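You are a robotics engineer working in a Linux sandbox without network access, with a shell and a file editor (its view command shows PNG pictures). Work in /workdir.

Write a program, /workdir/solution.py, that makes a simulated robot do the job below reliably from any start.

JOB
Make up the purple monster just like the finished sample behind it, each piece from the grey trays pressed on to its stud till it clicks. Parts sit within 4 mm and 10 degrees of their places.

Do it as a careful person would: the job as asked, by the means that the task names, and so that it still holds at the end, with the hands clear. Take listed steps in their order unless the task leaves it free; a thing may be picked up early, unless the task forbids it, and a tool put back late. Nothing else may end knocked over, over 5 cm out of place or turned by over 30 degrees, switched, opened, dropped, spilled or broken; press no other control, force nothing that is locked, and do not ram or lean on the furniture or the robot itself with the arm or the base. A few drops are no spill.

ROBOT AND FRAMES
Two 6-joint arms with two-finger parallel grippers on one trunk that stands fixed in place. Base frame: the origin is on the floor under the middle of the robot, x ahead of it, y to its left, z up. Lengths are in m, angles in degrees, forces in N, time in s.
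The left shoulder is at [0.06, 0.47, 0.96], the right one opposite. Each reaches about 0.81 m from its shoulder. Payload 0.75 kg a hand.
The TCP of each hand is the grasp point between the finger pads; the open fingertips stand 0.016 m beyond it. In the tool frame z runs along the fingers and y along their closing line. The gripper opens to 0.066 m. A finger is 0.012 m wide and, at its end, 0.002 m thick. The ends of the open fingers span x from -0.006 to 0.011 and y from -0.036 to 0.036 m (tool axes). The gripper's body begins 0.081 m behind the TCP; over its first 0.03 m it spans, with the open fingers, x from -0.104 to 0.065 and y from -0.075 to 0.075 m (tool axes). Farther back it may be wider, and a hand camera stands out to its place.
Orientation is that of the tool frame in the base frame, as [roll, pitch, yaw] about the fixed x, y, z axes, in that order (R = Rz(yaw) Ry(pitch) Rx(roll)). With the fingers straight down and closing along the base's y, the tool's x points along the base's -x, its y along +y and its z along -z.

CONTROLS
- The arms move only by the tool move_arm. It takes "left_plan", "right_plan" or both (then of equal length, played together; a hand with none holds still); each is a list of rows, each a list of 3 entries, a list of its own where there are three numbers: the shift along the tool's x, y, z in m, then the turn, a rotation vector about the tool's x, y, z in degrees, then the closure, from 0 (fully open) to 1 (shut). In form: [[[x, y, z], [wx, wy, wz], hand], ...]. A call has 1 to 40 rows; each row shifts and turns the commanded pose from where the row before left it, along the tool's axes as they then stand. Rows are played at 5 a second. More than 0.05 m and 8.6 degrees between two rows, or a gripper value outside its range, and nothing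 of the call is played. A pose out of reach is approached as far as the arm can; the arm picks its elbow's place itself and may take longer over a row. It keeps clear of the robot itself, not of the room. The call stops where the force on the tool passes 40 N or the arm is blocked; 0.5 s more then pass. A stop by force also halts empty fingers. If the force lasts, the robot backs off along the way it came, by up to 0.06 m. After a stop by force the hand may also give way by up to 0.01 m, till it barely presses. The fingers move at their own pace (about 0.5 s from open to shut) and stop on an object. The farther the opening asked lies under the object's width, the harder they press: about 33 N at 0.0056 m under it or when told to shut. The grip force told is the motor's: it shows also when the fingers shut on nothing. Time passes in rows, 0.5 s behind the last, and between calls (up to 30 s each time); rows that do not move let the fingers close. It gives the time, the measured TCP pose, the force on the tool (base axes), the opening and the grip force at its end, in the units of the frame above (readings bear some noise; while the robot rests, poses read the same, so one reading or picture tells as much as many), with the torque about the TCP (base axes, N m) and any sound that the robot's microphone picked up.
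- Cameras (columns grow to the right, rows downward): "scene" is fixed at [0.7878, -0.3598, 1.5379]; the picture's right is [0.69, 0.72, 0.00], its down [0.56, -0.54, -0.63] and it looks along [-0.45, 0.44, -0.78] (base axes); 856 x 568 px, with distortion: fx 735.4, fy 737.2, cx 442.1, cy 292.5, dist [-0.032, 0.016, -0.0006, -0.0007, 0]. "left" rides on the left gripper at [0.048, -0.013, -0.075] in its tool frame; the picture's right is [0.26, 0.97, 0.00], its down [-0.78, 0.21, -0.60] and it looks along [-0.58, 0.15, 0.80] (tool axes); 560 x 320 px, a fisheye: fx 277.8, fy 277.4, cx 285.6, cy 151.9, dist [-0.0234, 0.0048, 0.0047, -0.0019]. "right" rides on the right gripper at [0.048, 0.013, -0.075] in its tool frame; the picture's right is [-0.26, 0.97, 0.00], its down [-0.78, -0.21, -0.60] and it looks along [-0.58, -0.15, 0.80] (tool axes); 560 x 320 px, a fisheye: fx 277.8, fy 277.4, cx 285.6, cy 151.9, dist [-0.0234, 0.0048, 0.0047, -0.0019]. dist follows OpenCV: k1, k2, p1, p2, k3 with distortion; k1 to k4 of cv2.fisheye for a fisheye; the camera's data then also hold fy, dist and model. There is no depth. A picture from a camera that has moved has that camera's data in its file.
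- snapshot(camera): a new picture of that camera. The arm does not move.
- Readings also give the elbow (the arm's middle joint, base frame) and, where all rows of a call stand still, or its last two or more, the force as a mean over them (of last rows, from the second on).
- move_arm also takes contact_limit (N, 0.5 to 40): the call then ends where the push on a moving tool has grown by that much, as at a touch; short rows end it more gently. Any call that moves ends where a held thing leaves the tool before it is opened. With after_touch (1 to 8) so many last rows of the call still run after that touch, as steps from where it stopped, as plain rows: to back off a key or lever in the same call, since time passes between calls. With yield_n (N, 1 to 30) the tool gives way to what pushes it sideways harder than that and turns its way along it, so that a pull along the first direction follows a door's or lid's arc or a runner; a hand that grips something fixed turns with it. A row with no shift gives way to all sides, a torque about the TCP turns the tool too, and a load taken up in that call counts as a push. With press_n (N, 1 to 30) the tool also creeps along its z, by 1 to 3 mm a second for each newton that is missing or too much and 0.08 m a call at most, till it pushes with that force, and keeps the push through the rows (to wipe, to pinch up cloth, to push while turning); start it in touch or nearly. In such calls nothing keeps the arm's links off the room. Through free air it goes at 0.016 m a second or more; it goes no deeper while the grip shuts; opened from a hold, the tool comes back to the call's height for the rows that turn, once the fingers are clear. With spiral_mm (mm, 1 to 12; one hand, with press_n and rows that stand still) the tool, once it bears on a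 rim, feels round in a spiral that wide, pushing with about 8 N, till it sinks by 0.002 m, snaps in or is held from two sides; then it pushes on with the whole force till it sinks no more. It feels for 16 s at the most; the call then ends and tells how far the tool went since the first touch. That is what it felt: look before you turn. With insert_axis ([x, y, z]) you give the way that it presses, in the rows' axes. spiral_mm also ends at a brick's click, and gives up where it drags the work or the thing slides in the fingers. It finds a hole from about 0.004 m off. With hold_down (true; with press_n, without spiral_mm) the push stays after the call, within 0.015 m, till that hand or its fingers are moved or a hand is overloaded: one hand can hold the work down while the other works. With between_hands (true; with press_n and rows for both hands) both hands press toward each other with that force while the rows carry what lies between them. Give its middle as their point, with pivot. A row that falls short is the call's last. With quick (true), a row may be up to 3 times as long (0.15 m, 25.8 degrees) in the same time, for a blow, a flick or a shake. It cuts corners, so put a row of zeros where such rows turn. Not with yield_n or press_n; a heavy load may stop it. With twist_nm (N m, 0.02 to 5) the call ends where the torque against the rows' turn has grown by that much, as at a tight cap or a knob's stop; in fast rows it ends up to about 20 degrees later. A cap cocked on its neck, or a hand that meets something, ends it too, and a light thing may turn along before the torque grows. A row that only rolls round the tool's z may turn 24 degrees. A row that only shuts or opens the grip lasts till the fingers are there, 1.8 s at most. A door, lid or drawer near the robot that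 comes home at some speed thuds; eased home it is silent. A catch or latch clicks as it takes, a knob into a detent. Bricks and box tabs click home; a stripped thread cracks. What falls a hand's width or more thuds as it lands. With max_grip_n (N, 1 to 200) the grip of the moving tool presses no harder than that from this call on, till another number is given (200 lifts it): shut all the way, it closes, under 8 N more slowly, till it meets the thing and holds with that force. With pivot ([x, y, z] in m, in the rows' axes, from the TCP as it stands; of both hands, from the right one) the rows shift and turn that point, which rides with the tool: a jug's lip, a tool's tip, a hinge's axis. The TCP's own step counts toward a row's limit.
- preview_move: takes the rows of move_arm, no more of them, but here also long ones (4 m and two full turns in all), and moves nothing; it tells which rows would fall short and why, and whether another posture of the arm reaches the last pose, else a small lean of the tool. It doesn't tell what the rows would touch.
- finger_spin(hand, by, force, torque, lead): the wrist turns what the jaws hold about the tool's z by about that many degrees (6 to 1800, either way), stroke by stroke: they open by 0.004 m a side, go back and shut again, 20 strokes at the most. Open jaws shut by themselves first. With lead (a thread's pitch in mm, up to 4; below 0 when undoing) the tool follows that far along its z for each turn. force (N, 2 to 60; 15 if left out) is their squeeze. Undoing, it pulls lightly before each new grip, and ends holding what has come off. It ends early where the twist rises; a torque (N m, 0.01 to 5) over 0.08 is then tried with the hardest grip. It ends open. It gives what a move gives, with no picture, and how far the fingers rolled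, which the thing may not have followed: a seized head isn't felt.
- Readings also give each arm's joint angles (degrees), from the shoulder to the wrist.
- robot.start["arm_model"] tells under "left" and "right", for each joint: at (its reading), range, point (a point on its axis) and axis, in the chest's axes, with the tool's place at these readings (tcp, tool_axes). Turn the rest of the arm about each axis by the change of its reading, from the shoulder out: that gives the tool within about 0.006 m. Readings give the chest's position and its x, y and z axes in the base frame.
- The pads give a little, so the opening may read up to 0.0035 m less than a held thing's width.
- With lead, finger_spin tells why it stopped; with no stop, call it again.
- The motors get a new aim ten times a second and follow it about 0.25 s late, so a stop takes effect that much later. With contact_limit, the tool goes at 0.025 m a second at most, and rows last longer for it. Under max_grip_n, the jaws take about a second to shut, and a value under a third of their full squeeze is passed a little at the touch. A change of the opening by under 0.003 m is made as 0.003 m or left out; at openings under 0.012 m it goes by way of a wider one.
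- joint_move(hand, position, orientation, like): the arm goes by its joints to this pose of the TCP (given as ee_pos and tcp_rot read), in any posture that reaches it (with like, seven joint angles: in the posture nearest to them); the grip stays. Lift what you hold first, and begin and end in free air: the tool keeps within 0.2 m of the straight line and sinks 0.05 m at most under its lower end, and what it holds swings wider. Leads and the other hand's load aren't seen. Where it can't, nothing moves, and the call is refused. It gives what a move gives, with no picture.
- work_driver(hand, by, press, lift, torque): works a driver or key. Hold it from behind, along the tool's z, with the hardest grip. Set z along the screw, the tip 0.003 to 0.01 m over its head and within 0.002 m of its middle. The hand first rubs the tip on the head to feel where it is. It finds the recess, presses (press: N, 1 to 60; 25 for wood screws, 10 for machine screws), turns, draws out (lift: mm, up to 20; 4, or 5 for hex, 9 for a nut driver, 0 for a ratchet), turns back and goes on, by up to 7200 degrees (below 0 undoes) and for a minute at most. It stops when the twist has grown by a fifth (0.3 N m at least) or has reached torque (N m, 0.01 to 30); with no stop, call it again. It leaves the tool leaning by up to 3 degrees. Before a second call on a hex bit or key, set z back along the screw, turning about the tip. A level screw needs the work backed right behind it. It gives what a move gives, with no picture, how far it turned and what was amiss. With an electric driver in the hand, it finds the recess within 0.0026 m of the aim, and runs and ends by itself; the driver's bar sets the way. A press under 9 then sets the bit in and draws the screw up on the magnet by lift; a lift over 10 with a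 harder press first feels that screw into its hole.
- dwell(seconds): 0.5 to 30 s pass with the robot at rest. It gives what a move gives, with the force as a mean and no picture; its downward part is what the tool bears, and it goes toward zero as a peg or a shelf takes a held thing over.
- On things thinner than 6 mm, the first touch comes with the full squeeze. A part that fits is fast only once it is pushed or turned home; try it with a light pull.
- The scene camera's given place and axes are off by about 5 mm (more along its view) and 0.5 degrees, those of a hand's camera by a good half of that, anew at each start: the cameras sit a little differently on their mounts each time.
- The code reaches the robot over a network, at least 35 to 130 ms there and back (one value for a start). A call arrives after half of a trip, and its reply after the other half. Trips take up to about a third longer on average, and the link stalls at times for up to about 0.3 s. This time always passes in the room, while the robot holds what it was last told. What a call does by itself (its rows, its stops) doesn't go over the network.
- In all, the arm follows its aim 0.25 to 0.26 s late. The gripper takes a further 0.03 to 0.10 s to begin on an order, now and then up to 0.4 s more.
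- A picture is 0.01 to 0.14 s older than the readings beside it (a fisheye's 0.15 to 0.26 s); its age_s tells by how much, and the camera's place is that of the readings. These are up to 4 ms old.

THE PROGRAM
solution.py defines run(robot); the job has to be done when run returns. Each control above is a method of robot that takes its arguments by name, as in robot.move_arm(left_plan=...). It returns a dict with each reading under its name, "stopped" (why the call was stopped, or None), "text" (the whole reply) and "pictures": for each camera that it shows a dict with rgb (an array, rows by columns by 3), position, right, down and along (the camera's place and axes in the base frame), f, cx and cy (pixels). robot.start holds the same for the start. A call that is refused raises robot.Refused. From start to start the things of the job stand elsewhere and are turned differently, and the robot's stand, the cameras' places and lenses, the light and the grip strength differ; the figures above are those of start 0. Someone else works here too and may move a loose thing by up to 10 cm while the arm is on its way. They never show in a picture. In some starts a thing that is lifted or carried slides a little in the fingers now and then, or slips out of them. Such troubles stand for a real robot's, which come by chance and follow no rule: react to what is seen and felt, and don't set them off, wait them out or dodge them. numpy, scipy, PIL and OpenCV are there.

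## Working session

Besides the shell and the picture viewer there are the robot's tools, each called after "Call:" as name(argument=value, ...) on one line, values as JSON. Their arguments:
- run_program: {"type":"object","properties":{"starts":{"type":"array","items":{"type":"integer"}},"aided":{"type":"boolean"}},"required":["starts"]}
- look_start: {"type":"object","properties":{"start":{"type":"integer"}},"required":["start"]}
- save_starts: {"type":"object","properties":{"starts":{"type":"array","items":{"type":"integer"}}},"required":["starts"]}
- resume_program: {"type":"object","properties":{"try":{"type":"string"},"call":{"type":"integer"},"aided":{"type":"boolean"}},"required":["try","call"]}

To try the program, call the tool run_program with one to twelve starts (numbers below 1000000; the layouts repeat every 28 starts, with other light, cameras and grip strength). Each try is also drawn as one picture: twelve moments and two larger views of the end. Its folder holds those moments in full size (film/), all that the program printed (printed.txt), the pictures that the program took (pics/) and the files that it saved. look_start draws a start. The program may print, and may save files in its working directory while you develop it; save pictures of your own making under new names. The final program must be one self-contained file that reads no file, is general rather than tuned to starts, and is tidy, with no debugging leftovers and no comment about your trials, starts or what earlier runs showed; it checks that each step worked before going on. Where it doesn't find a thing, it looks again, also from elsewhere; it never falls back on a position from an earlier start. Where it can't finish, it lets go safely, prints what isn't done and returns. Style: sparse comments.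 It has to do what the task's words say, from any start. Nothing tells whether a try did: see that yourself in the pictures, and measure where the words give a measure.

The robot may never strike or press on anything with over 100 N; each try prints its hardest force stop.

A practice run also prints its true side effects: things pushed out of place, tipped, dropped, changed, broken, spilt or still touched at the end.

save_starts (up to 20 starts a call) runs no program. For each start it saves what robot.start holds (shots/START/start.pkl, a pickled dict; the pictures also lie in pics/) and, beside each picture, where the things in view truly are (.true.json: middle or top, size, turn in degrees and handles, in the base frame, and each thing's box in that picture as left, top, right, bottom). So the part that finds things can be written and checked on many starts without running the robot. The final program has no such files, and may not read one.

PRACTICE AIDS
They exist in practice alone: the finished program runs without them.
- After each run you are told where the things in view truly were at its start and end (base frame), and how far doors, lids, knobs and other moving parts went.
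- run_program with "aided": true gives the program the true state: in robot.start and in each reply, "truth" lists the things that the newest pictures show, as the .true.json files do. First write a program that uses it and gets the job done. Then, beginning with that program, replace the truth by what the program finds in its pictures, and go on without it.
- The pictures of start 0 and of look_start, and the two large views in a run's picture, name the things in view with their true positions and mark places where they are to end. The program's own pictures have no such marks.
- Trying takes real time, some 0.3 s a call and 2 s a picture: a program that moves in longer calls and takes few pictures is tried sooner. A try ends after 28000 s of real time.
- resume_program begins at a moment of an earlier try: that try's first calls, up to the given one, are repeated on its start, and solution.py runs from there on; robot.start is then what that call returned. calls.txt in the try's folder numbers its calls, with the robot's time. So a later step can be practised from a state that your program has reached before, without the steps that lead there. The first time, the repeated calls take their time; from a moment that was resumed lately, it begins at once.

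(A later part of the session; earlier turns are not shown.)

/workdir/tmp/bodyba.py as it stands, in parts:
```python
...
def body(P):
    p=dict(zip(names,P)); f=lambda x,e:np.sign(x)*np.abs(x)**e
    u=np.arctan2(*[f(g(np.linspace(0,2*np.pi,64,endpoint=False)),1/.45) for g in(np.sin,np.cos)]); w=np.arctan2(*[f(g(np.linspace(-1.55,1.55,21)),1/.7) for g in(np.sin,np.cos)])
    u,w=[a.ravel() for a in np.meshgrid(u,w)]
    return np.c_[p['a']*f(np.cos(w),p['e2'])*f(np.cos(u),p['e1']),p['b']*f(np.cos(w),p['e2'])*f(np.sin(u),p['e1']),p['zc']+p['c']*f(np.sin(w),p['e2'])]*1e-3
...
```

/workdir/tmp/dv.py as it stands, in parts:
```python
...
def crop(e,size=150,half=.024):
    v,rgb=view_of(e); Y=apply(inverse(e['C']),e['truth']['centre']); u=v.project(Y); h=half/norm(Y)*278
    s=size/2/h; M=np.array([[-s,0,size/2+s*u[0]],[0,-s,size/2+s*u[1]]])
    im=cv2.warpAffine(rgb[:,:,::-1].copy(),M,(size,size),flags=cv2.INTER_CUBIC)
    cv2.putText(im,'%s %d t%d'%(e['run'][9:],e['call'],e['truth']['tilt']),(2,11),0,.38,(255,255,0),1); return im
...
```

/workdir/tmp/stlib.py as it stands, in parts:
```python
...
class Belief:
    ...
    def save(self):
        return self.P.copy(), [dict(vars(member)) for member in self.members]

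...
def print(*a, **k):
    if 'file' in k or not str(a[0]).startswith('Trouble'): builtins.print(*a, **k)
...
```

Call:
run_program(starts=[162,163,164,165,166,167,168,175,180,181,187,197])

```text
start 162: the program ran to its end; ended at 1530 s after 723 calls; force stops 0; side effects: none; picture: runs/057_start162/film.png
truly, at the start (base frame, m): monster body middle [0.349, 0.189, 0.771], turned 152.0 degrees; monster big eye middle [0.383, -0.288, 0.766], turned -100.0 degrees; monster nose middle [0.393, -0.233, 0.762], turned -100.0 degrees; monster small eye middle [0.334, -0.106, 0.765], turned -100.0 degrees; monster belly button middle [0.325, -0.16, 0.76], turned -100.0 degrees; monster horn middle [0.388, 0.518, 0.765], turned 94.0 degrees; monster ear middle [0.413, -0.12, 0.766], turned -100.0 degrees; monster yellow-handed arm middle [0.325, 0.374, 0.764], turned -82.0 degrees; monster red-footed leg middle [0.305, 0.538, 0.767], turned -82.0 degrees; monster small eye middle [0.315, -0.214, 0.765], turned -100.0 degrees; monster belly button middle [0.305, -0.269, 0.76], turned -100.0 degrees; monster horn middle [0.401, 0.424, 0.765], turned 94.0 degrees; monster ear middle [0.403, -0.179, 0.766], turned -100.0 degrees; monster red-handed arm middle [0.311, 0.483, 0.764], turned -82.0 degrees; monster yellow-footed leg middle [0.32, 0.429, 0.767], turned -82.0 degrees; face tray middle [0.359, -0.197, 0.755], turned -100.0 degrees
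truly, at the end (base frame, m): monster body middle [0.353, 0.154, 0.771], turned 168.0 degrees; monster big eye middle [0.344, 0.114, 0.808], turned -108.0 degrees; monster nose middle [0.352, 0.149, 0.804], turned -57.0 degrees; monster small eye middle [0.313, 0.132, 0.807], turned -51.0 degrees; monster belly button middle [0.38, 0.191, 0.801], turned -102.0 degrees; monster horn middle [0.358, 0.059, 0.771], turned 168.0 degrees; monster ear middle [0.416, 0.104, 0.771], turned -102.0 degrees; monster yellow-handed arm middle [0.442, 0.152, 0.771], turned -102.0 degrees; monster red-footed leg middle [0.399, 0.249, 0.771], turned -12.0 degrees; monster small eye middle [0.38, 0.118, 0.807], turned -34.0 degrees; monster belly button middle [0.343, 0.199, 0.801], turned -10.0 degrees; monster horn middle [0.309, 0.069, 0.771], turned 168.0 degrees; monster ear middle [0.275, 0.134, 0.771], turned 78.0 degrees; monster red-handed arm middle [0.27, 0.189, 0.771], turned 78.0 degrees; monster yellow-footed leg middle [0.35, 0.26, 0.771], turned -12.0 degrees; limb tray middle [0.344, 0.457, 0.755], turned -82.0 degrees
truly, parts that move: counter reset button slides from 0 (shut) to 4 (open) mm: -0 at the start, -0 to -0 on the way, -0 at the end; row counter button slides from 0 (shut) to 4 (open) mm: -0 at the start, -0 to -0 on the way, -0 at the end
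All pieces are on.

start 163: the program ran to its end; ended at 1306 s after 604 calls; force stops 0; side effects: none; picture: runs/057_start163/film.png
truly, at the start (base frame, m): monster body middle [0.406, 0.2, 0.771], turned 57.0 degrees; monster big eye middle [0.349, -0.131, 0.766], turned -83.0 degrees; monster nose middle [0.342, -0.077, 0.762], turned -83.0 degrees; monster small eye middle [0.248, 0.027, 0.765], turned -83.0 degrees; monster belly button middle [0.255, -0.028, 0.76], turned -83.0 degrees; monster horn middle [0.362, 0.564, 0.765], turned 88.0 degrees; monster ear middle [0.327, 0.037, 0.766], turned -83.0 degrees; monster yellow-handed arm middle [0.284, 0.427, 0.764], turned -89.0 degrees; monster red-footed leg middle [0.282, 0.592, 0.767], turned -89.0 degrees; monster small eye middle [0.262, -0.082, 0.765], turned -83.0 degrees; monster belly button middle [0.269, -0.137, 0.76], turned -83.0 degrees; monster horn middle [0.365, 0.469, 0.765], turned 88.0 degrees; monster ear middle [0.335, -0.022, 0.766], turned -83.0 degrees; monster red-handed arm middle [0.282, 0.537, 0.764], turned -89.0 degrees; monster yellow-footed leg middle [0.285, 0.482, 0.767], turned -89.0 degrees; face tray middle [0.299, -0.052, 0.755], turned -83.0 degrees
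truly, at the end (base frame, m): monster body middle [0.31, 0.202, 0.771], turned 162.0 degrees; monster big eye middle [0.297, 0.163, 0.808], turned -77.0 degrees; monster nose middle [0.308, 0.197, 0.804], turned -67.0 degrees; monster small eye middle [0.268, 0.185, 0.807], turned -102.0 degrees; monster belly button middle [0.341, 0.236, 0.801], turned -106.0 degrees; monster ear middle [0.23, 0.191, 0.771], turned 72.0 degrees; monster yellow-handed arm middle [0.398, 0.19, 0.771], turned -108.0 degrees; monster red-footed leg middle [0.366, 0.291, 0.771], turned -18.0 degrees; monster small eye middle [0.332, 0.163, 0.807], turned -126.0 degrees; monster belly button middle [0.305, 0.248, 0.801], turned -20.0 degrees; monster horn middle [0.257, 0.123, 0.771], turned -18.0 degrees; monster ear middle [0.367, 0.145, 0.771], turned -108.0 degrees; monster red-handed arm middle [0.231, 0.245, 0.771], turned 72.0 degrees; monster yellow-footed leg middle [0.318, 0.307, 0.771], turned -18.0 degrees; limb tray middle [0.312, 0.508, 0.755], turned -89.0 degrees; rubber stamp middle [0.475, -0.45, 0.789], turned 0.0 degrees
All pieces are on.

start 164: the program ran to its end; ended at 1448 s after 678 calls; force stops 0; side effects: none; picture: runs/057_start164/film.png
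truly, at the start (base frame, m): monster body middle [0.394, 0.191, 0.771], turned 171.0 degrees; monster big eye middle [0.335, -0.223, 0.766], turned -98.0 degrees; monster nose middle [0.343, -0.169, 0.762], turned -98.0 degrees; monster small eye middle [0.279, -0.044, 0.765], turned -98.0 degrees; monster belly button middle [0.272, -0.098, 0.76], turned -98.0 degrees; monster horn middle [0.372, 0.504, 0.765], turned 95.0 degrees; monster ear middle [0.358, -0.055, 0.766], turned -98.0 degrees; monster yellow-handed arm middle [0.313, 0.358, 0.764], turned -81.0 degrees; monster red-footed leg middle [0.288, 0.521, 0.767], turned -81.0 degrees; monster small eye middle [0.264, -0.153, 0.765], turned -98.0 degrees; monster belly button middle [0.256, -0.207, 0.76], turned -98.0 degrees; monster horn middle [0.387, 0.41, 0.765], turned 95.0 degrees; monster ear middle [0.35, -0.114, 0.766], turned -98.0 degrees; monster red-handed arm middle [0.295, 0.466, 0.764], turned -81.0 degrees; monster yellow-footed leg middle [0.306, 0.412, 0.767], turned -81.0 degrees; face tray middle [0.307, -0.133, 0.755], turned -98.0 degrees
truly, at the end (base frame, m): monster body middle [0.33, 0.153, 0.771], turned 167.0 degrees; monster big eye middle [0.321, 0.113, 0.808], turned -60.0 degrees; monster nose middle [0.329, 0.147, 0.804], turned -68.0 degrees; monster small eye middle [0.29, 0.132, 0.807], turned -88.0 degrees; monster belly button middle [0.358, 0.19, 0.801], turned -14.0 degrees; monster horn middle [0.334, 0.058, 0.771], turned -13.0 degrees; monster ear middle [0.393, 0.102, 0.771], turned -103.0 degrees; monster yellow-handed arm middle [0.419, 0.15, 0.771], turned -103.0 degrees; monster red-footed leg middle [0.377, 0.248, 0.771], turned -13.0 degrees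; monster small eye middle [0.357, 0.117, 0.807], turned 9.0 degrees; monster belly button middle [0.321, 0.198, 0.801], turned -13.0 degrees; monster horn middle [0.285, 0.069, 0.771], turned -13.0 degrees; monster ear middle [0.252, 0.134, 0.771], turned 77.0 degrees; monster red-handed arm middle [0.248, 0.188, 0.771], turned 77.0 degrees; monster yellow-footed leg middle [0.328, 0.259, 0.771], turned -13.0 degrees; limb tray middle [0.329, 0.442, 0.755], turned -81.0 degrees
truly, parts that move: counter reset button slides from 0 (shut) to 4 (open) mm: -0 at the start, -0 to -0 on the way, -0 at the end
Trouble: the body is not where it was.
All pieces are on.

start 165: the program ran to its end; ended at 1462 s after 727 calls; force stops 0; side effects: none; picture: runs/057_start165/film.png
truly, at the start (base frame, m): monster body middle [0.448, 0.295, 0.771], turned 105.0 degrees; monster big eye middle [0.48, -0.16, 0.766], turned -97.0 degrees; monster nose middle [0.487, -0.105, 0.762], turned -97.0 degrees; monster small eye middle [0.422, 0.019, 0.765], turned -97.0 degrees; monster belly button middle [0.415, -0.036, 0.76], turned -97.0 degrees; monster horn middle [0.534, 0.585, 0.765], turned 90.0 degrees; monster ear middle [0.501, 0.009, 0.766], turned -97.0 degrees; monster yellow-handed arm middle [0.463, 0.444, 0.764], turned -86.0 degrees; monster red-footed leg middle [0.452, 0.609, 0.767], turned -86.0 degrees; monster small eye middle [0.408, -0.09, 0.765], turned -97.0 degrees; monster belly button middle [0.402, -0.145, 0.76], turned -97.0 degrees; monster horn middle [0.541, 0.49, 0.765], turned 90.0 degrees; monster ear middle [0.494, -0.051, 0.766], turned -97.0 degrees; monster red-handed arm middle [0.454, 0.554, 0.764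], turned -86.0 degrees; monster yellow-footed leg middle [0.46, 0.499, 0.767], turned -86.0 degrees; face tray middle [0.451, -0.07, 0.755], turned -97.0 degrees
truly, at the end (base frame, m): monster body middle [0.423, 0.186, 0.771], turned 162.0 degrees; monster big eye middle [0.411, 0.147, 0.808], turned -88.0 degrees; monster nose middle [0.421, 0.18, 0.804], turned -72.0 degrees; monster small eye middle [0.382, 0.168, 0.807], turned -103.0 degrees; monster belly button middle [0.454, 0.22, 0.801], turned -107.0 degrees; monster horn middle [0.371, 0.106, 0.771], turned -18.0 degrees; monster ear middle [0.343, 0.174, 0.771], turned 72.0 degrees; monster yellow-handed arm middle [0.512, 0.174, 0.771], turned -108.0 degrees; monster red-footed leg middle [0.479, 0.275, 0.771], turned -18.0 degrees; monster small eye middle [0.446, 0.147, 0.807], turned -52.0 degrees; monster belly button middle [0.418, 0.231, 0.801], turned -16.0 degrees; monster horn middle [0.418, 0.09, 0.771], turned -18.0 degrees; monster ear middle [0.481, 0.129, 0.771], turned -108.0 degrees; monster red-handed arm middle [0.345, 0.228, 0.771], turned 72.0 degrees; monster yellow-footed leg middle [0.431, 0.291, 0.771], turned -18.0 degrees; limb tray middle [0.486, 0.526, 0.755], turned -86.0 degrees
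All pieces are on.

start 166: the program ran to its end; ended at 1502 s after 753 calls; force stops 0; side effects: none; picture: runs/057_start166/film.png
truly, at the start (base frame, m): monster body middle [0.47, 0.239, 0.771], turned -173.0 degrees; monster big eye middle [0.51, -0.151, 0.766], turned -85.0 degrees; monster nose middle [0.505, -0.097, 0.762], turned -85.0 degrees; monster small eye middle [0.414, 0.01, 0.765], turned -85.0 degrees; monster belly button middle [0.419, -0.045, 0.76], turned -85.0 degrees; monster horn middle [0.498, 0.593, 0.765], turned 96.0 degrees; monster ear middle [0.494, 0.018, 0.766], turned -85.0 degrees; monster yellow-handed arm middle [0.442, 0.446, 0.764], turned -80.0 degrees; monster red-footed leg middle [0.414, 0.609, 0.767], turned -80.0 degrees; monster small eye middle [0.425, -0.099, 0.765], turned -85.0 degrees; monster belly button middle [0.43, -0.154, 0.76], turned -85.0 degrees; monster horn middle [0.515, 0.5, 0.765], turned 96.0 degrees; monster ear middle [0.499, -0.042, 0.766], turned -85.0 degrees; monster red-handed arm middle [0.422, 0.555, 0.764], turned -80.0 degrees; monster yellow-footed leg middle [0.434, 0.501, 0.767], turned -80.0 degrees; face tray middle [0.462, -0.071, 0.755], turned -85.0 degrees
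truly, at the end (base frame, m): monster body middle [0.418, 0.173, 0.771], turned 164.0 degrees; monster big eye middle [0.406, 0.134, 0.808], turned -101.0 degrees; monster nose middle [0.416, 0.167, 0.804], turned -64.0 degrees; monster small eye middle [0.442, 0.135, 0.807], turned -62.0 degrees; monster belly button middle [0.447, 0.208, 0.801], turned -107.0 degrees; monster horn middle [0.416, 0.077, 0.771], turned -16.0 degrees; monster ear middle [0.338, 0.159, 0.771], turned 74.0 degrees; monster yellow-handed arm middle [0.506, 0.164, 0.771], turned -106.0 degrees; monster red-footed leg middle [0.47, 0.264, 0.771], turned -16.0 degrees; monster small eye middle [0.377, 0.154, 0.807], turned -101.0 degrees; monster belly button middle [0.411, 0.219, 0.801], turned -104.0 degrees; monster horn middle [0.368, 0.091, 0.771], turned 164.0 degrees; monster ear middle [0.477, 0.118, 0.771], turned -106.0 degrees; monster red-handed arm middle [0.338, 0.213, 0.771], turned 74.0 degrees; monster yellow-footed leg middle [0.422, 0.278, 0.771], turned -16.0 degrees; limb tray middle [0.457, 0.53, 0.755], turned -80.0 degrees
Trouble: the yellow-handed arm is not where it was.
All pieces are on.

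start 167: the program ran to its end; ended at 1345 s after 662 calls; force stops 0; side effects: none; picture: runs/057_start167/film.png
truly, at the start (base frame, m): monster body middle [0.483, 0.215, 0.771], turned 150.0 degrees; monster big eye middle [0.455, -0.164, 0.766], turned -89.0 degrees; monster nose middle [0.454, -0.109, 0.762], turned -89.0 degrees; monster small eye middle [0.372, 0.004, 0.765], turned -89.0 degrees; monster belly button middle [0.373, -0.051, 0.76], turned -89.0 degrees; monster horn middle [0.46, 0.565, 0.765], turned 99.0 degrees; monster ear middle [0.452, 0.006, 0.766], turned -89.0 degrees; monster yellow-handed arm middle [0.411, 0.415, 0.764], turned -77.0 degrees; monster red-footed leg middle [0.375, 0.576, 0.767], turned -77.0 degrees; monster small eye middle [0.374, -0.106, 0.765], turned -89.0 degrees; monster belly button middle [0.375, -0.161, 0.76], turned -89.0 degrees; monster horn middle [0.481, 0.472, 0.765], turned 99.0 degrees; monster ear middle [0.453, -0.054, 0.766], turned -89.0 degrees; monster red-handed arm middle [0.386, 0.522, 0.764], turned -77.0 degrees; monster yellow-footed leg middle [0.4, 0.469, 0.767], turned -77.0 degrees; face tray middle [0.414, -0.08, 0.755], turned -89.0 degrees
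truly, at the end (base frame, m): monster body middle [0.382, 0.173, 0.771], turned 162.0 degrees; monster big eye middle [0.369, 0.134, 0.808], turned -10.0 degrees; monster nose middle [0.38, 0.168, 0.804], turned -78.0 degrees; monster small eye middle [0.34, 0.155, 0.807], turned -84.0 degrees; monster belly button middle [0.413, 0.208, 0.801], turned -107.0 degrees; monster horn middle [0.33, 0.093, 0.771], turned -18.0 degrees; monster ear middle [0.302, 0.161, 0.771], turned 72.0 degrees; monster yellow-handed arm middle [0.47, 0.162, 0.771], turned -108.0 degrees; monster red-footed leg middle [0.437, 0.263, 0.771], turned -18.0 degrees; monster small eye middle [0.405, 0.134, 0.807], turned -42.0 degrees; monster belly button middle [0.376, 0.219, 0.801], turned -19.0 degrees; monster horn middle [0.377, 0.078, 0.771], turned -18.0 degrees; monster ear middle [0.44, 0.117, 0.771], turned -108.0 degrees; monster red-handed arm middle [0.303, 0.215, 0.771], turned 72.0 degrees; monster yellow-footed leg middle [0.389, 0.278, 0.771], turned -18.0 degrees; limb tray middle [0.421, 0.5, 0.755], turned -77.0 degrees
All pieces are on.

start 168: the program ran to its end; ended at 1531 s after 744 calls; force stops 0; side effects: none; picture: runs/057_start168/film.png
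truly, at the start (base frame, m): monster body middle [0.533, 0.247, 0.771], turned 7.0 degrees; monster big eye middle [0.491, -0.193, 0.766], turned -88.0 degrees; monster nose middle [0.489, -0.138, 0.762], turned -88.0 degrees; monster small eye middle [0.405, -0.026, 0.765], turned -88.0 degrees; monster belly button middle [0.407, -0.081, 0.76], turned -88.0 degrees; monster horn middle [0.533, 0.548, 0.765], turned 86.0 degrees; monster ear middle [0.485, -0.023, 0.766], turned -88.0 degrees; monster yellow-handed arm middle [0.451, 0.414, 0.764], turned -90.0 degrees; monster red-footed leg middle [0.454, 0.579, 0.767], turned -90.0 degrees; monster small eye middle [0.409, -0.136, 0.765], turned -88.0 degrees; monster belly button middle [0.411, -0.191, 0.76], turned -88.0 degrees; monster horn middle [0.532, 0.453, 0.765], turned 86.0 degrees; monster ear middle [0.487, -0.083, 0.766], turned -88.0 degrees; monster red-handed arm middle [0.452, 0.524, 0.764], turned -90.0 degrees; monster yellow-footed leg middle [0.453, 0.469, 0.767], turned -90.0 degrees; face tray middle [0.448, -0.11, 0.755], turned -88.0 degrees
truly, at the end (base frame, m): monster body middle [0.419, 0.147, 0.771], turned 162.0 degrees; monster big eye middle [0.406, 0.108, 0.808], turned -26.0 degrees; monster nose middle [0.417, 0.141, 0.804], turned -6.0 degrees; monster small eye middle [0.442, 0.108, 0.807], turned 167.0 degrees; monster belly button middle [0.451, 0.181, 0.801], turned -17.0 degrees; monster horn middle [0.366, 0.067, 0.771], turned -18.0 degrees; monster ear middle [0.339, 0.136, 0.771], turned 72.0 degrees; monster yellow-handed arm middle [0.508, 0.134, 0.771], turned -108.0 degrees; monster red-footed leg middle [0.475, 0.236, 0.771], turned -18.0 degrees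; monster small eye middle [0.378, 0.129, 0.807], turned -29.0 degrees; monster belly button middle [0.415, 0.193, 0.801], turned -20.0 degrees; monster horn middle [0.414, 0.052, 0.771], turned -18.0 degrees; monster ear middle [0.477, 0.09, 0.771], turned -108.0 degrees; monster red-handed arm middle [0.341, 0.19, 0.771], turned 72.0 degrees; monster yellow-footed leg middle [0.428, 0.252, 0.771], turned -18.0 degrees; limb tray middle [0.481, 0.494, 0.755], turned -90.0 degrees
truly, parts that move: row counter button slides from 0 (shut) to 4 (open) mm: -0 at the start, -0 to -0 on the way, -0 at the end
Trouble: the first ear is not where it was.
All pieces are on.

start 175: the program ran to its end; ended at 1568 s after 771 calls; force stops 0; side effects: none; picture: runs/057_start175/film.png
truly, at the start (base frame, m): monster body middle [0.552, 0.253, 0.771], turned -21.0 degrees; monster big eye middle [0.527, -0.126, 0.766], turned -90.0 degrees; monster nose middle [0.527, -0.071, 0.762], turned -90.0 degrees; monster small eye middle [0.448, 0.044, 0.765], turned -90.0 degrees; monster belly button middle [0.448, -0.011, 0.76], turned -90.0 degrees; monster horn middle [0.531, 0.616, 0.765], turned 79.0 degrees; monster ear middle [0.528, 0.044, 0.766], turned -90.0 degrees; monster yellow-handed arm middle [0.432, 0.493, 0.764], turned -98.0 degrees; monster red-footed leg middle [0.456, 0.657, 0.767], turned -98.0 degrees; monster small eye middle [0.447, -0.066, 0.765], turned -90.0 degrees; monster belly button middle [0.447, -0.121, 0.76], turned -90.0 degrees; monster horn middle [0.518, 0.522, 0.765], turned 79.0 degrees; monster ear middle [0.527, -0.016, 0.766], turned -90.0 degrees; monster red-handed arm middle [0.447, 0.602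, 0.764], turned -98.0 degrees; monster yellow-footed leg middle [0.441, 0.547, 0.767], turned -98.0 degrees; face tray middle [0.487, -0.041, 0.755], turned -90.0 degrees
truly, at the end (base frame, m): monster body middle [0.433, 0.202, 0.771], turned 151.0 degrees; monster big eye middle [0.412, 0.166, 0.808], turned -113.0 degrees; monster nose middle [0.43, 0.197, 0.804], turned -71.0 degrees; monster small eye middle [0.447, 0.159, 0.807], turned -82.0 degrees; monster belly button middle [0.47, 0.229, 0.801], turned -119.0 degrees; monster horn middle [0.365, 0.134, 0.771], turned -29.0 degrees; monster ear middle [0.352, 0.206, 0.771], turned 61.0 degrees; monster yellow-handed arm middle [0.517, 0.173, 0.771], turned -119.0 degrees; monster red-footed leg middle [0.505, 0.279, 0.771], turned -29.0 degrees; monster small eye middle [0.388, 0.193, 0.807], turned -127.0 degrees; monster belly button middle [0.437, 0.248, 0.801], turned -27.0 degrees; monster horn middle [0.409, 0.109, 0.771], turned 151.0 degrees; monster ear middle [0.478, 0.135, 0.771], turned 61.0 degrees; monster red-handed arm middle [0.364, 0.259, 0.771], turned 61.0 degrees; monster yellow-footed leg middle [0.461, 0.303, 0.771], turned -29.0 degrees; limb tray middle [0.472, 0.569, 0.755], turned -98.0 degrees
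All pieces are on.

start 180: the program ran to its end; ended at 1448 s after 745 calls; force stops 0; side effects: none; picture: runs/057_start180/film.png
truly, at the start (base frame, m): monster body middle [0.494, 0.3, 0.771], turned -83.0 degrees; monster big eye middle [0.522, -0.126, 0.766], turned -95.0 degrees; monster nose middle [0.527, -0.071, 0.762], turned -95.0 degrees; monster small eye middle [0.458, 0.05, 0.765], turned -95.0 degrees; monster belly button middle [0.453, -0.004, 0.76], turned -95.0 degrees; monster horn middle [0.569, 0.61, 0.765], turned 81.0 degrees; monster ear middle [0.537, 0.043, 0.766], turned -95.0 degrees; monster yellow-handed arm middle [0.476, 0.484, 0.764], turned -95.0 degrees; monster red-footed leg middle [0.493, 0.648, 0.767], turned -95.0 degrees; monster small eye middle [0.448, -0.059, 0.765], turned -95.0 degrees; monster belly button middle [0.443, -0.114, 0.76], turned -95.0 degrees; monster horn middle [0.56, 0.516, 0.765], turned 81.0 degrees; monster ear middle [0.532, -0.017, 0.766], turned -95.0 degrees; monster red-handed arm middle [0.486, 0.594, 0.764], turned -95.0 degrees; monster yellow-footed leg middle [0.483, 0.539, 0.767], turned -95.0 degrees; face tray middle [0.49, -0.038, 0.755], turned -95.0 degrees
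truly, at the end (base frame, m): monster body middle [0.452, 0.205, 0.771], turned 139.0 degrees; monster big eye middle [0.425, 0.174, 0.808], turned -116.0 degrees; monster nose middle [0.448, 0.201, 0.804], turned -76.0 degrees; monster small eye middle [0.406, 0.205, 0.807], turned -84.0 degrees; monster belly button middle [0.494, 0.224, 0.801], turned -40.0 degrees; monster horn middle [0.372, 0.152, 0.771], turned 139.0 degrees; monster ear middle [0.374, 0.225, 0.771], turned 49.0 degrees; monster yellow-handed arm middle [0.528, 0.16, 0.771], turned -131.0 degrees; monster red-footed leg middle [0.538, 0.266, 0.771], turned -41.0 degrees; monster small eye middle [0.458, 0.16, 0.807], turned -82.0 degrees; monster belly button middle [0.465, 0.249, 0.801], turned -129.0 degrees; monster horn middle [0.41, 0.119, 0.771], turned -41.0 degrees; monster ear middle [0.483, 0.131, 0.771], turned -131.0 degrees; monster red-handed arm middle [0.396, 0.275, 0.771], turned 49.0 degrees; monster yellow-footed leg middle [0.5, 0.299, 0.771], turned -41.0 degrees; limb tray middle [0.512, 0.561, 0.755], turned -95.0 degrees
Trouble: the body is not where it was.
All pieces are on.

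start 181: the program ran to its end; ended at 1238 s after 619 calls; force stops 0; side effects: none; picture: runs/057_start181/film.png
truly, at the start (base frame, m): monster body middle [0.437, 0.288, 0.771], turned 75.0 degrees; monster big eye middle [0.452, -0.096, 0.766], turned -87.0 degrees; monster nose middle [0.449, -0.041, 0.762], turned -87.0 degrees; monster small eye middle [0.364, 0.07, 0.765], turned -87.0 degrees; monster belly button middle [0.366, 0.016, 0.76], turned -87.0 degrees; monster horn middle [0.447, 0.658, 0.765], turned 88.0 degrees; monster ear middle [0.444, 0.074, 0.766], turned -87.0 degrees; monster yellow-handed arm middle [0.37, 0.521, 0.764], turned -88.0 degrees; monster red-footed leg middle [0.367, 0.686, 0.767], turned -88.0 degrees; monster small eye middle [0.369, -0.039, 0.765], turned -87.0 degrees; monster belly button middle [0.372, -0.094, 0.76], turned -87.0 degrees; monster horn middle [0.45, 0.563, 0.765], turned 88.0 degrees; monster ear middle [0.446, 0.014, 0.766], turned -87.0 degrees; monster red-handed arm middle [0.366, 0.631, 0.764], turned -88.0 degrees; monster yellow-footed leg middle [0.37, 0.576, 0.767], turned -88.0 degrees; face tray middle [0.408, -0.013, 0.755], turned -87.0 degrees
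truly, at the end (base frame, m): monster body middle [0.37, 0.231, 0.771], turned 158.0 degrees; monster big eye middle [0.355, 0.193, 0.808], turned -63.0 degrees; monster nose middle [0.368, 0.225, 0.804], turned -47.0 degrees; monster small eye middle [0.327, 0.216, 0.807], turned -96.0 degrees; monster belly button middle [0.404, 0.262, 0.801], turned -24.0 degrees; monster horn middle [0.312, 0.155, 0.771], turned 158.0 degrees; monster ear middle [0.423, 0.17, 0.771], turned -112.0 degrees; monster yellow-handed arm middle [0.457, 0.212, 0.771], turned -112.0 degrees; monster red-footed leg middle [0.432, 0.316, 0.771], turned -22.0 degrees; monster small eye middle [0.39, 0.19, 0.807], turned -56.0 degrees; monster belly button middle [0.369, 0.277, 0.801], turned -113.0 degrees; monster horn middle [0.358, 0.136, 0.771], turned -22.0 degrees; monster ear middle [0.29, 0.225, 0.771], turned 68.0 degrees; monster red-handed arm middle [0.295, 0.279, 0.771], turned 68.0 degrees; monster yellow-footed leg middle [0.386, 0.335, 0.771], turned -22.0 degrees; limb tray middle [0.397, 0.602, 0.755], turned -88.0 degrees
truly, parts that move: ink pad lid turns from 0 (shut) to 178 (open) degrees: -0 at the start, -0 to -0 on the way, -0 at the end
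All pieces are on.

start 187: the program ran to its end; ended at 1436 s after 698 calls; force stops 0; side effects: none; picture: runs/057_start187/film.png
truly, at the start (base frame, m): monster body middle [0.534, 0.317, 0.771], turned 78.0 degrees; monster big eye middle [0.489, -0.113, 0.766], turned -98.0 degrees; monster nose middle [0.498, -0.059, 0.762], turned -98.0 degrees; monster small eye middle [0.435, 0.067, 0.765], turned -98.0 degrees; monster belly button middle [0.427, 0.012, 0.76], turned -98.0 degrees; monster horn middle [0.534, 0.681, 0.765], turned 88.0 degrees; monster ear middle [0.514, 0.055, 0.766], turned -98.0 degrees; monster yellow-handed arm middle [0.456, 0.545, 0.764], turned -89.0 degrees; monster red-footed leg middle [0.454, 0.71, 0.767], turned -89.0 degrees; monster small eye middle [0.419, -0.042, 0.765], turned -98.0 degrees; monster belly button middle [0.411, -0.097, 0.76], turned -98.0 degrees; monster horn middle [0.536, 0.586, 0.765], turned 88.0 degrees; monster ear middle [0.506, -0.005, 0.766], turned -98.0 degrees; monster red-handed arm middle [0.453, 0.655, 0.764], turned -89.0 degrees; monster yellow-footed leg middle [0.457, 0.6, 0.767], turned -89.0 degrees; face tray middle [0.462, -0.023, 0.755], turned -98.0 degrees
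truly, at the end (base frame, m): monster body middle [0.421, 0.218, 0.771], turned 137.0 degrees; monster big eye middle [0.394, 0.188, 0.808], turned -30.0 degrees; monster nose middle [0.417, 0.214, 0.804], turned -127.0 degrees; monster small eye middle [0.376, 0.219, 0.807], turned -84.0 degrees; monster belly button middle [0.464, 0.236, 0.801], turned -41.0 degrees; monster horn middle [0.341, 0.167, 0.771], turned -43.0 degrees; monster ear middle [0.344, 0.24, 0.771], turned 47.0 degrees; monster yellow-handed arm middle [0.497, 0.17, 0.771], turned -133.0 degrees; monster red-footed leg middle [0.509, 0.276, 0.771], turned -43.0 degrees; monster small eye middle [0.426, 0.173, 0.807], turned -84.0 degrees; monster belly button middle [0.436, 0.262, 0.801], turned -130.0 degrees; monster horn middle [0.377, 0.133, 0.771], turned 137.0 degrees; monster ear middle [0.45, 0.143, 0.771], turned -133.0 degrees; monster red-handed arm middle [0.368, 0.289, 0.771], turned 47.0 degrees; monster yellow-footed leg middle [0.472, 0.31, 0.771], turned -43.0 degrees; limb tray middle [0.483, 0.625, 0.755], turned -89.0 degrees
truly, parts that move: knitting mill crank turns from 0 (shut) to 360 (open) degrees: 0 at the start, 0 to 0 on the way, 0 at the end
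All pieces are on.

start 197: the program ran to its end; ended at 1331 s after 673 calls; force stops 0; side effects: none; picture: runs/057_start197/film.png
truly, at the start (base frame, m): monster body middle [0.502, 0.247, 0.771], turned 84.0 degrees; monster big eye middle [0.5, -0.081, 0.766], turned -99.0 degrees; monster nose middle [0.508, -0.026, 0.762], turned -99.0 degrees; monster small eye middle [0.446, 0.099, 0.765], turned -99.0 degrees; monster belly button middle [0.438, 0.045, 0.76], turned -99.0 degrees; monster horn middle [0.507, 0.655, 0.765], turned 97.0 degrees; monster ear middle [0.525, 0.088, 0.766], turned -99.0 degrees; monster yellow-handed arm middle [0.453, 0.507, 0.764], turned -79.0 degrees; monster red-footed leg middle [0.423, 0.67, 0.767], turned -79.0 degrees; monster small eye middle [0.43, -0.009, 0.765], turned -99.0 degrees; monster belly button middle [0.422, -0.064, 0.76], turned -99.0 degrees; monster horn middle [0.526, 0.562, 0.765], turned 97.0 degrees; monster ear middle [0.516, 0.028, 0.766], turned -99.0 degrees; monster red-handed arm middle [0.432, 0.615, 0.764], turned -79.0 degrees; monster yellow-footed leg middle [0.445, 0.562, 0.767], turned -79.0 degrees; face tray middle [0.473, 0.009, 0.755], turned -99.0 degrees
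truly, at the end (base frame, m): monster body middle [0.416, 0.24, 0.771], turned -178.0 degrees; monster big eye middle [0.417, 0.199, 0.808], turned -89.0 degrees; monster nose middle [0.416, 0.234, 0.804], turned -66.0 degrees; monster small eye middle [0.383, 0.208, 0.807], turned -91.0 degrees; monster belly button middle [0.433, 0.282, 0.801], turned -87.0 degrees; monster horn middle [0.395, 0.146, 0.771], turned -177.0 degrees; monster ear middle [0.345, 0.201, 0.771], turned 92.0 degrees; monster yellow-handed arm middle [0.503, 0.259, 0.771], turned -88.0 degrees; monster red-footed leg middle [0.436, 0.343, 0.771], turned 2.0 degrees; monster small eye middle [0.451, 0.211, 0.807], turned -50.0 degrees; monster belly button middle [0.395, 0.281, 0.801], turned -89.0 degrees; monster horn middle [0.445, 0.148, 0.771], turned -177.0 degrees; monster ear middle [0.489, 0.207, 0.771], turned -88.0 degrees; monster red-handed arm middle [0.327, 0.252, 0.771], turned 92.0 degrees; monster yellow-footed leg middle [0.386, 0.341, 0.771], turned 2.0 degrees; limb tray middle [0.467, 0.592, 0.755], turned -79.0 degrees
All pieces are on.
```

View /workdir/runs/057_start163/film.png

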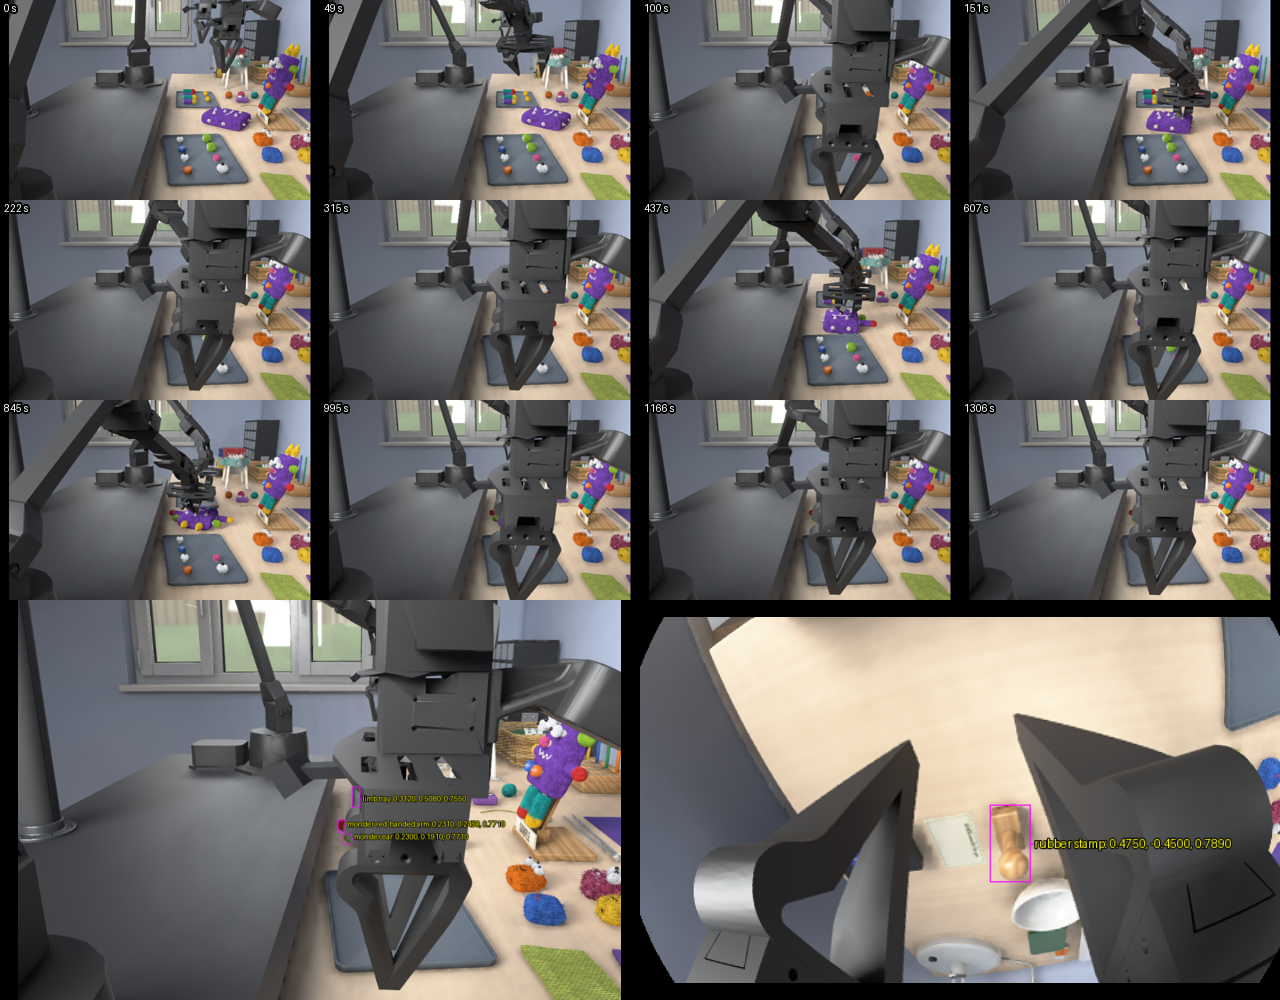

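```bash
cd /workdir/tmp && cat > meas57.py <<'E'
import numpy as np
# order as reported: body(x,y,turn); big eye, nose, small eye, button, horn, ear, yellow arm, red leg, small eye, button, horn, ear, red arm, yellow leg
D={162:((.353,.154,168),".344 .114 .352 .149 .313 .132 .38 .191 .358 .059 .416 .104 .442 .152 .399 .249 .38 .118 .343 .199 .309 .069 .275 .134 .27 .189 .35 .26"),
163:((.31,.202,162),".297 .163 .308 .197 .268 .185 .341 .236 nan nan .23 .191 .398 .19 .366 .291 .332 .163 .305 .248 .257 .123 .367 .145 .231 .245 .318 .307"),
164:((.33,.153,167),".321 .113 .329 .147 .29 .132 .358 .19 .334 .058 .393 .102 .419 .15 .377 .248 .357 .117 .321 .198 .285 .069 .252 .134 .248 .188 .328 .259"),
165:((.423,.186,162),".411 .147 .421 .18 .382 .168 .454 .22 .371 .106 .343 .174 .512 .174 .479 .275 .446 .147 .418 .231 .418 .09 .481 .129 .345 .228 .431 .291"),
166:((.418,.173,164),".406 .134 .416 .167 .442 .135 .447 .208 .416 .077 .338 .159 .506 .164 .47 .264 .377 .154 .411 .219 .368 .091 .477 .118 .338 .213 .422 .278"),
167:((.382,.173,162),".369 .134 .38 .168 .34 .155 .413 .208 .33 .093 .302 .161 .47 .162 .437 .263 .405 .134 .376 .219 .377 .078 .44 .117 .303 .215 .389 .278"),
168:((.419,.147,162),".406 .108 .417 .141 .442 .108 .451 .181 .366 .067 .339 .136 .508 .134 .475 .236 .378 .129 .415 .193 .414 .052 .477 .09 .341 .19 .428 .252"),
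175:((.433,.202,151),".412 .166 .43 .197 .447 .159 .47 .229 .365 .134 .352 .206 .517 .173 .505 .279 .388 .193 .437 .248 .409 .109 .478 .135 .364 .259 .461 .303"),
180:((.452,.205,139),".425 .174 .448 .201 .406 .205 .494 .224 .372 .152 .374 .225 .528 .16 .538 .266 .458 .16 .465 .249 .41 .119 .483 .131 .396 .275 .5 .299"),
181:((.37,.231,158),".355 .193 .368 .225 .327 .216 .404 .262 .312 .155 .423 .17 .457 .212 .432 .316 .39 .19 .369 .277 .358 .136 .29 .225 .295 .279 .386 .335"),
187:((.421,.218,137),".394 .188 .417 .214 .376 .219 .464 .236 .341 .167 .344 .24 .497 .17 .509 .276 .426 .173 .436 .262 .377 .133 .45 .143 .368 .289 .472 .31"),
197:((.416,.24,-178),".417 .199 .416 .234 .383 .208 .433 .282 .395 .146 .345 .201 .503 .259 .436 .343 .451 .211 .395 .281 .445 .148 .489 .207 .327 .252 .386 .341")}
R={}
for s,((x,y,t),v) in D.items():
    P=np.array(v.split(),float).reshape(-1,2)-[x,y]; c,n=np.cos(np.radians(t)),np.sin(np.radians(t)); R[s]=P@[[c,-n],[n,c]]*1000
A=np.array(list(R.values())); signed=A[:,:,0].copy(); A[:,:,0]=np.abs(A[:,:,0]); M=np.nanmedian(A,0)
print(M.round(1).tolist())
for s,a,g in zip(R,A,signed): print(s,'max off %.1f mm'%np.nanmax(np.hypot(*(a-M).T)),'sides yellow arm/red leg/red arm/yellow leg',np.sign(g[[6,7,12,13]]),'pairs opposite',[bool(g[i]*g[j]<0) for i,j in((2,8),(3,9),(4,10),(5,11))])
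E
python meas57.py; sed -n 200,218p ../src/a_geometry.py
cd /workdir && python - <<'E'
from PIL import Image
import glob
ims=[]
for s in (162,163,164,165,166,167,168,175,180,181,187,197):
    f=sorted(glob.glob(f'runs/057_start{s}/film/*.png'))[-1]; im=Image.open(f).convert('RGB'); w,h=im.size
    ims.append(im.crop((int(w*.3),int(h*.25),int(w*.98),int(h*.98))).resize((440,315)))
S=Image.new('RGB',(440*4,315*3))
for k,im in enumerate(ims): S.paste(im,(440*(k%4),315*(k//4)))
S.save('tmp/ends57.png')
E
```

```text
[[0.4, 41.0], [0.2, 5.9], [34.2, 30.0], [19.0, -41.9], [24.7, 92.2], [72.4, 35.9], [87.5, -15.9], [25.1, -102.2], [33.9, 29.9], [19.0, -42.1], [24.9, 92.4], [71.9, 35.9], [88.0, -16.2], [25.0, -102.3]]
162 max off 0.9 mm sides yellow arm/red leg/red arm/yellow leg [-1. -1.  1.  1.] pairs opposite [True, True, True, True]
163 max off 1.4 mm sides yellow arm/red leg/red arm/yellow leg [-1. -1.  1.  1.] pairs opposite [True, True, False, True]
164 max off 1.2 mm sides yellow arm/red leg/red arm/yellow leg [-1. -1.  1.  1.] pairs opposite [True, True, True, True]
165 max off 0.9 mm sides yellow arm/red leg/red arm/yellow leg [-1. -1.  1.  1.] pairs opposite [True, True, True, True]
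166 max off 0.8 mm sides yellow arm/red leg/red arm/yellow leg [-1. -1.  1.  1.] pairs opposite [True, True, True, True]
167 max off 1.0 mm sides yellow arm/red leg/red arm/yellow leg [-1. -1.  1.  1.] pairs opposite [True, True, True, True]
168 max off 1.4 mm sides yellow arm/red leg/red arm/yellow leg [-1. -1.  1.  1.] pairs opposite [True, True, True, True]
175 max off 1.8 mm sides yellow arm/red leg/red arm/yellow leg [-1. -1.  1.  1.] pairs opposite [True, True, True, True]
180 max off 0.9 mm sides yellow arm/red leg/red arm/yellow leg [-1. -1.  1.  1.] pairs opposite [True, True, True, True]
181 max off 1.0 mm sides yellow arm/red leg/red arm/yellow leg [-1. -1.  1.  1.] pairs opposite [True, True, True, True]
187 max off 1.2 mm sides yellow arm/red leg/red arm/yellow leg [-1. -1.  1.  1.] pairs opposite [True, True, True, True]
197 max off 1.5 mm sides yellow arm/red leg/red arm/yellow leg [-1. -1.  1.  1.] pairs opposite [True, True, True, True]
# The sample: each piece's kind and colours, and its stud on the body (mm; y toward the head, z up).
DESIGN = {
    'yellow-handed arm': ('arm', ('purple', 'yellow'), (-58.7, -16.9, 20.7), -EX),
    'red-handed arm': ('arm', ('purple', 'red'), (58.7, -16.9, 20.7), EX),
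    'red-footed leg': ('leg', ('teal', 'red'), (-25, -71.8, 20.7), -EY),
    'yellow-footed leg': ('leg', ('teal', 'yellow'), (25, -71.8, 20.7), -EY),
    'first horn': ('horn', ('yellow',), (-25.1, 71.8, 20.7), EY),
    'second horn': ('horn', ('yellow',), (25.1, 71.8, 20.7), EY),
    'first ear': ('ear', ('green',), (-58.7, 35.5, 20.7), -EX),
    'second ear': ('ear', ('green',), (58.7, 35.5, 20.7), EX),
    'blue button': ('button', ('blue',), (-19.05, -42.6, 45), EZ),
    'orange button': ('button', ('orange',), (19.05, -42.6, 45), EZ),
    'nose': ('nose', ('pink',), (0, 5.6, 45), EZ),
    'big eye': ('big eye', ('white',), (0, 40.8, 45), EZ),
    'first small eye': ('small eye', ('white',), (-34.1, 29.6, 44.6), EZ),
    'second small eye': ('small eye', ('white',), (34.1, 29.6, 44.6), EZ),
}
```

View /workdir/tmp/ends57.png

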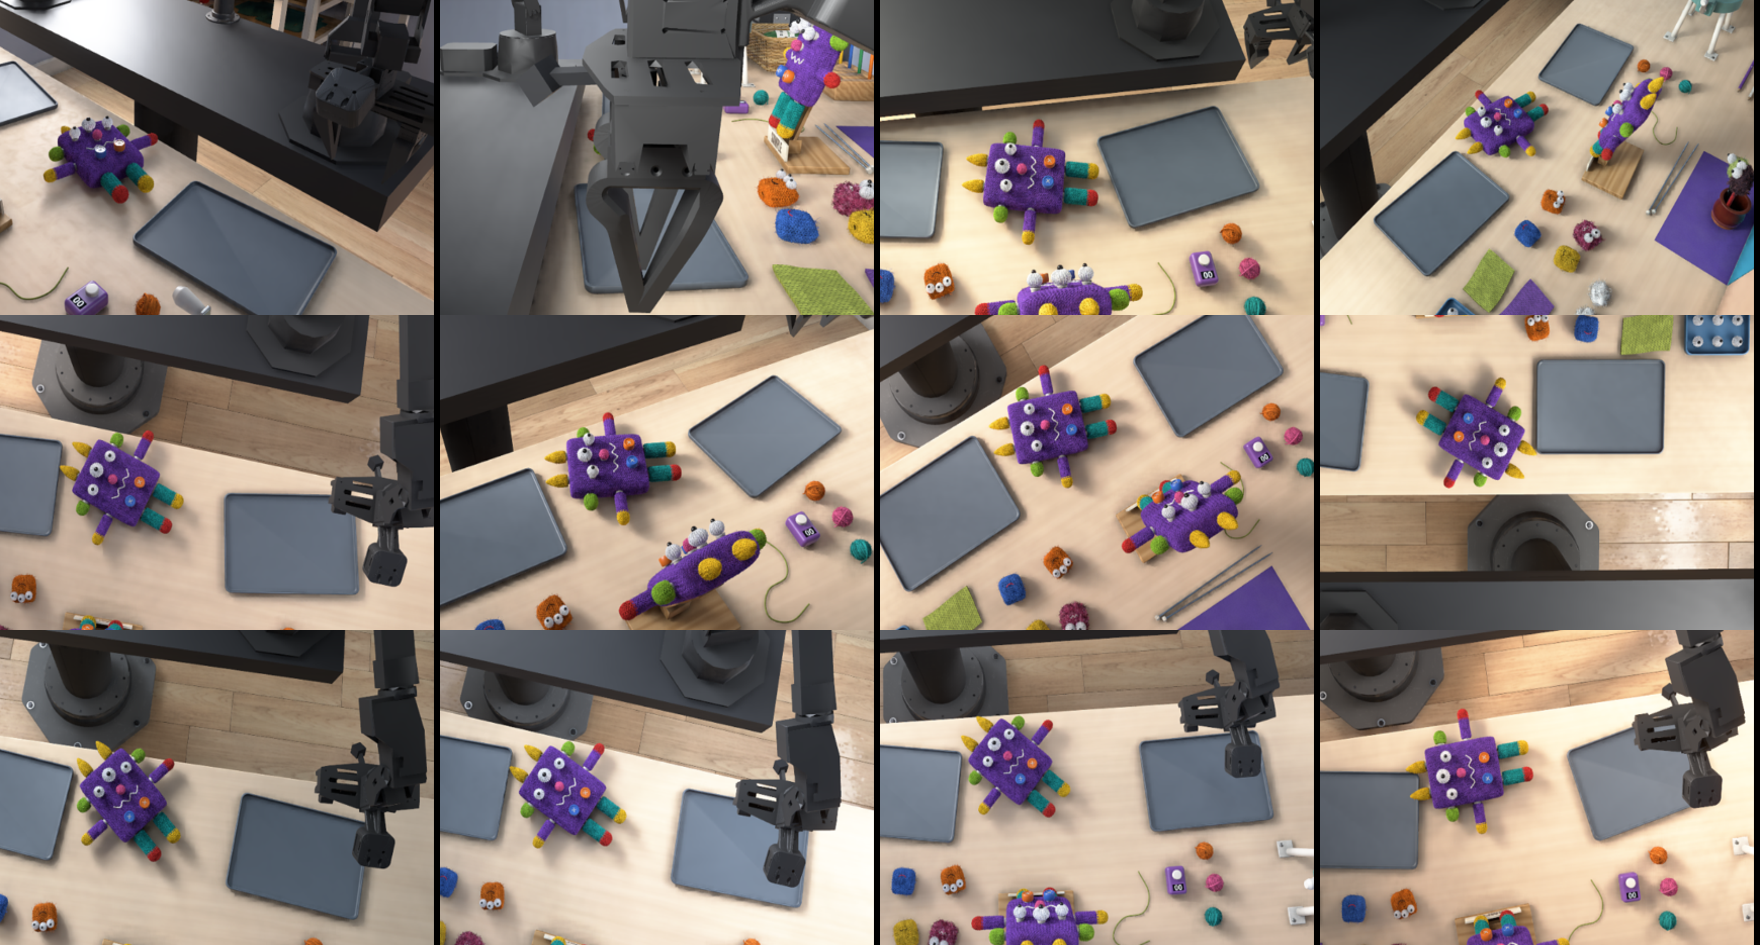

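```bash
cd /workdir && python - <<'E'
from PIL import Image
import glob,os
fs=sorted([f for f in glob.glob('runs/057_start163/pics/*.png') if 'scene' not in f],key=lambda f:int(os.path.basename(f).split('_')[0]))
print(fs[-12:])
pick=fs[-2:]+[fs[-k] for k in (18,36,54,66)]
S=Image.new('RGB',(560*3,320*2))
for k,f in enumerate(pick): S.paste(Image.open(f).convert('RGB'),(560*(k%3),320*(k//3)))
print(pick); S.save('tmp/last163.png')
E
cp solution.py old/solution_057.py; rm -rf old/src15; cp -r src old/src15; diff solution.py runs/057_start163/solution.py && echo identical; grep -nE "open\(|pickle|truth|Dev\b|imread|np\.load" solution.py; grep -n "^ *#" solution.py | grep -v -- "-----" | cut -c1-140
```

```text
['runs/057_start163/pics/617_left.png', 'runs/057_start163/pics/625_left.png', 'runs/057_start163/pics/627_left.png', 'runs/057_start163/pics/629_left.png', 'runs/057_start163/pics/631_left.png', 'runs/057_start163/pics/637_left.png', 'runs/057_start163/pics/639_left.png', 'runs/057_start163/pics/641_left.png', 'runs/057_start163/pics/643_left.png', 'runs/057_start163/pics/651_left.png', 'runs/057_start163/pics/653_left.png', 'runs/057_start163/pics/656_left.png']
['runs/057_start163/pics/653_left.png', 'runs/057_start163/pics/656_left.png', 'runs/057_start163/pics/598_left.png', 'runs/057_start163/pics/529_left.png', 'runs/057_start163/pics/468_left.png', 'runs/057_start163/pics/414_left.png']
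identical
174:# Outlines of the pieces in mm, from the socket to the far end.
195:# The stitched cross of a button stands like an x on the body.
200:# The sample: each piece's kind and colours, and its stud on the body (mm; y toward the head, z up).
289:# hue, hue tolerance, least saturation
292:# White in the shade is only paler than the table, and a finger is darker than even a tray.
379:                # The hue drifts where the picture is overexposed.
1089:            # An outline may as a whole look a little swollen or shifted.
1294:# The front of the deck that the arms stand on, with room for a hand that is aimed deeper than it goes.
1476:# An ear sits aslant between the fingers, so the hand leans when it puts one on.
1902:# Each push aims the socket this far from home (mm) and leans on it with this force (N).
1904:# Where the socket is aimed in turn, along the line of sight and across it (mm).
```

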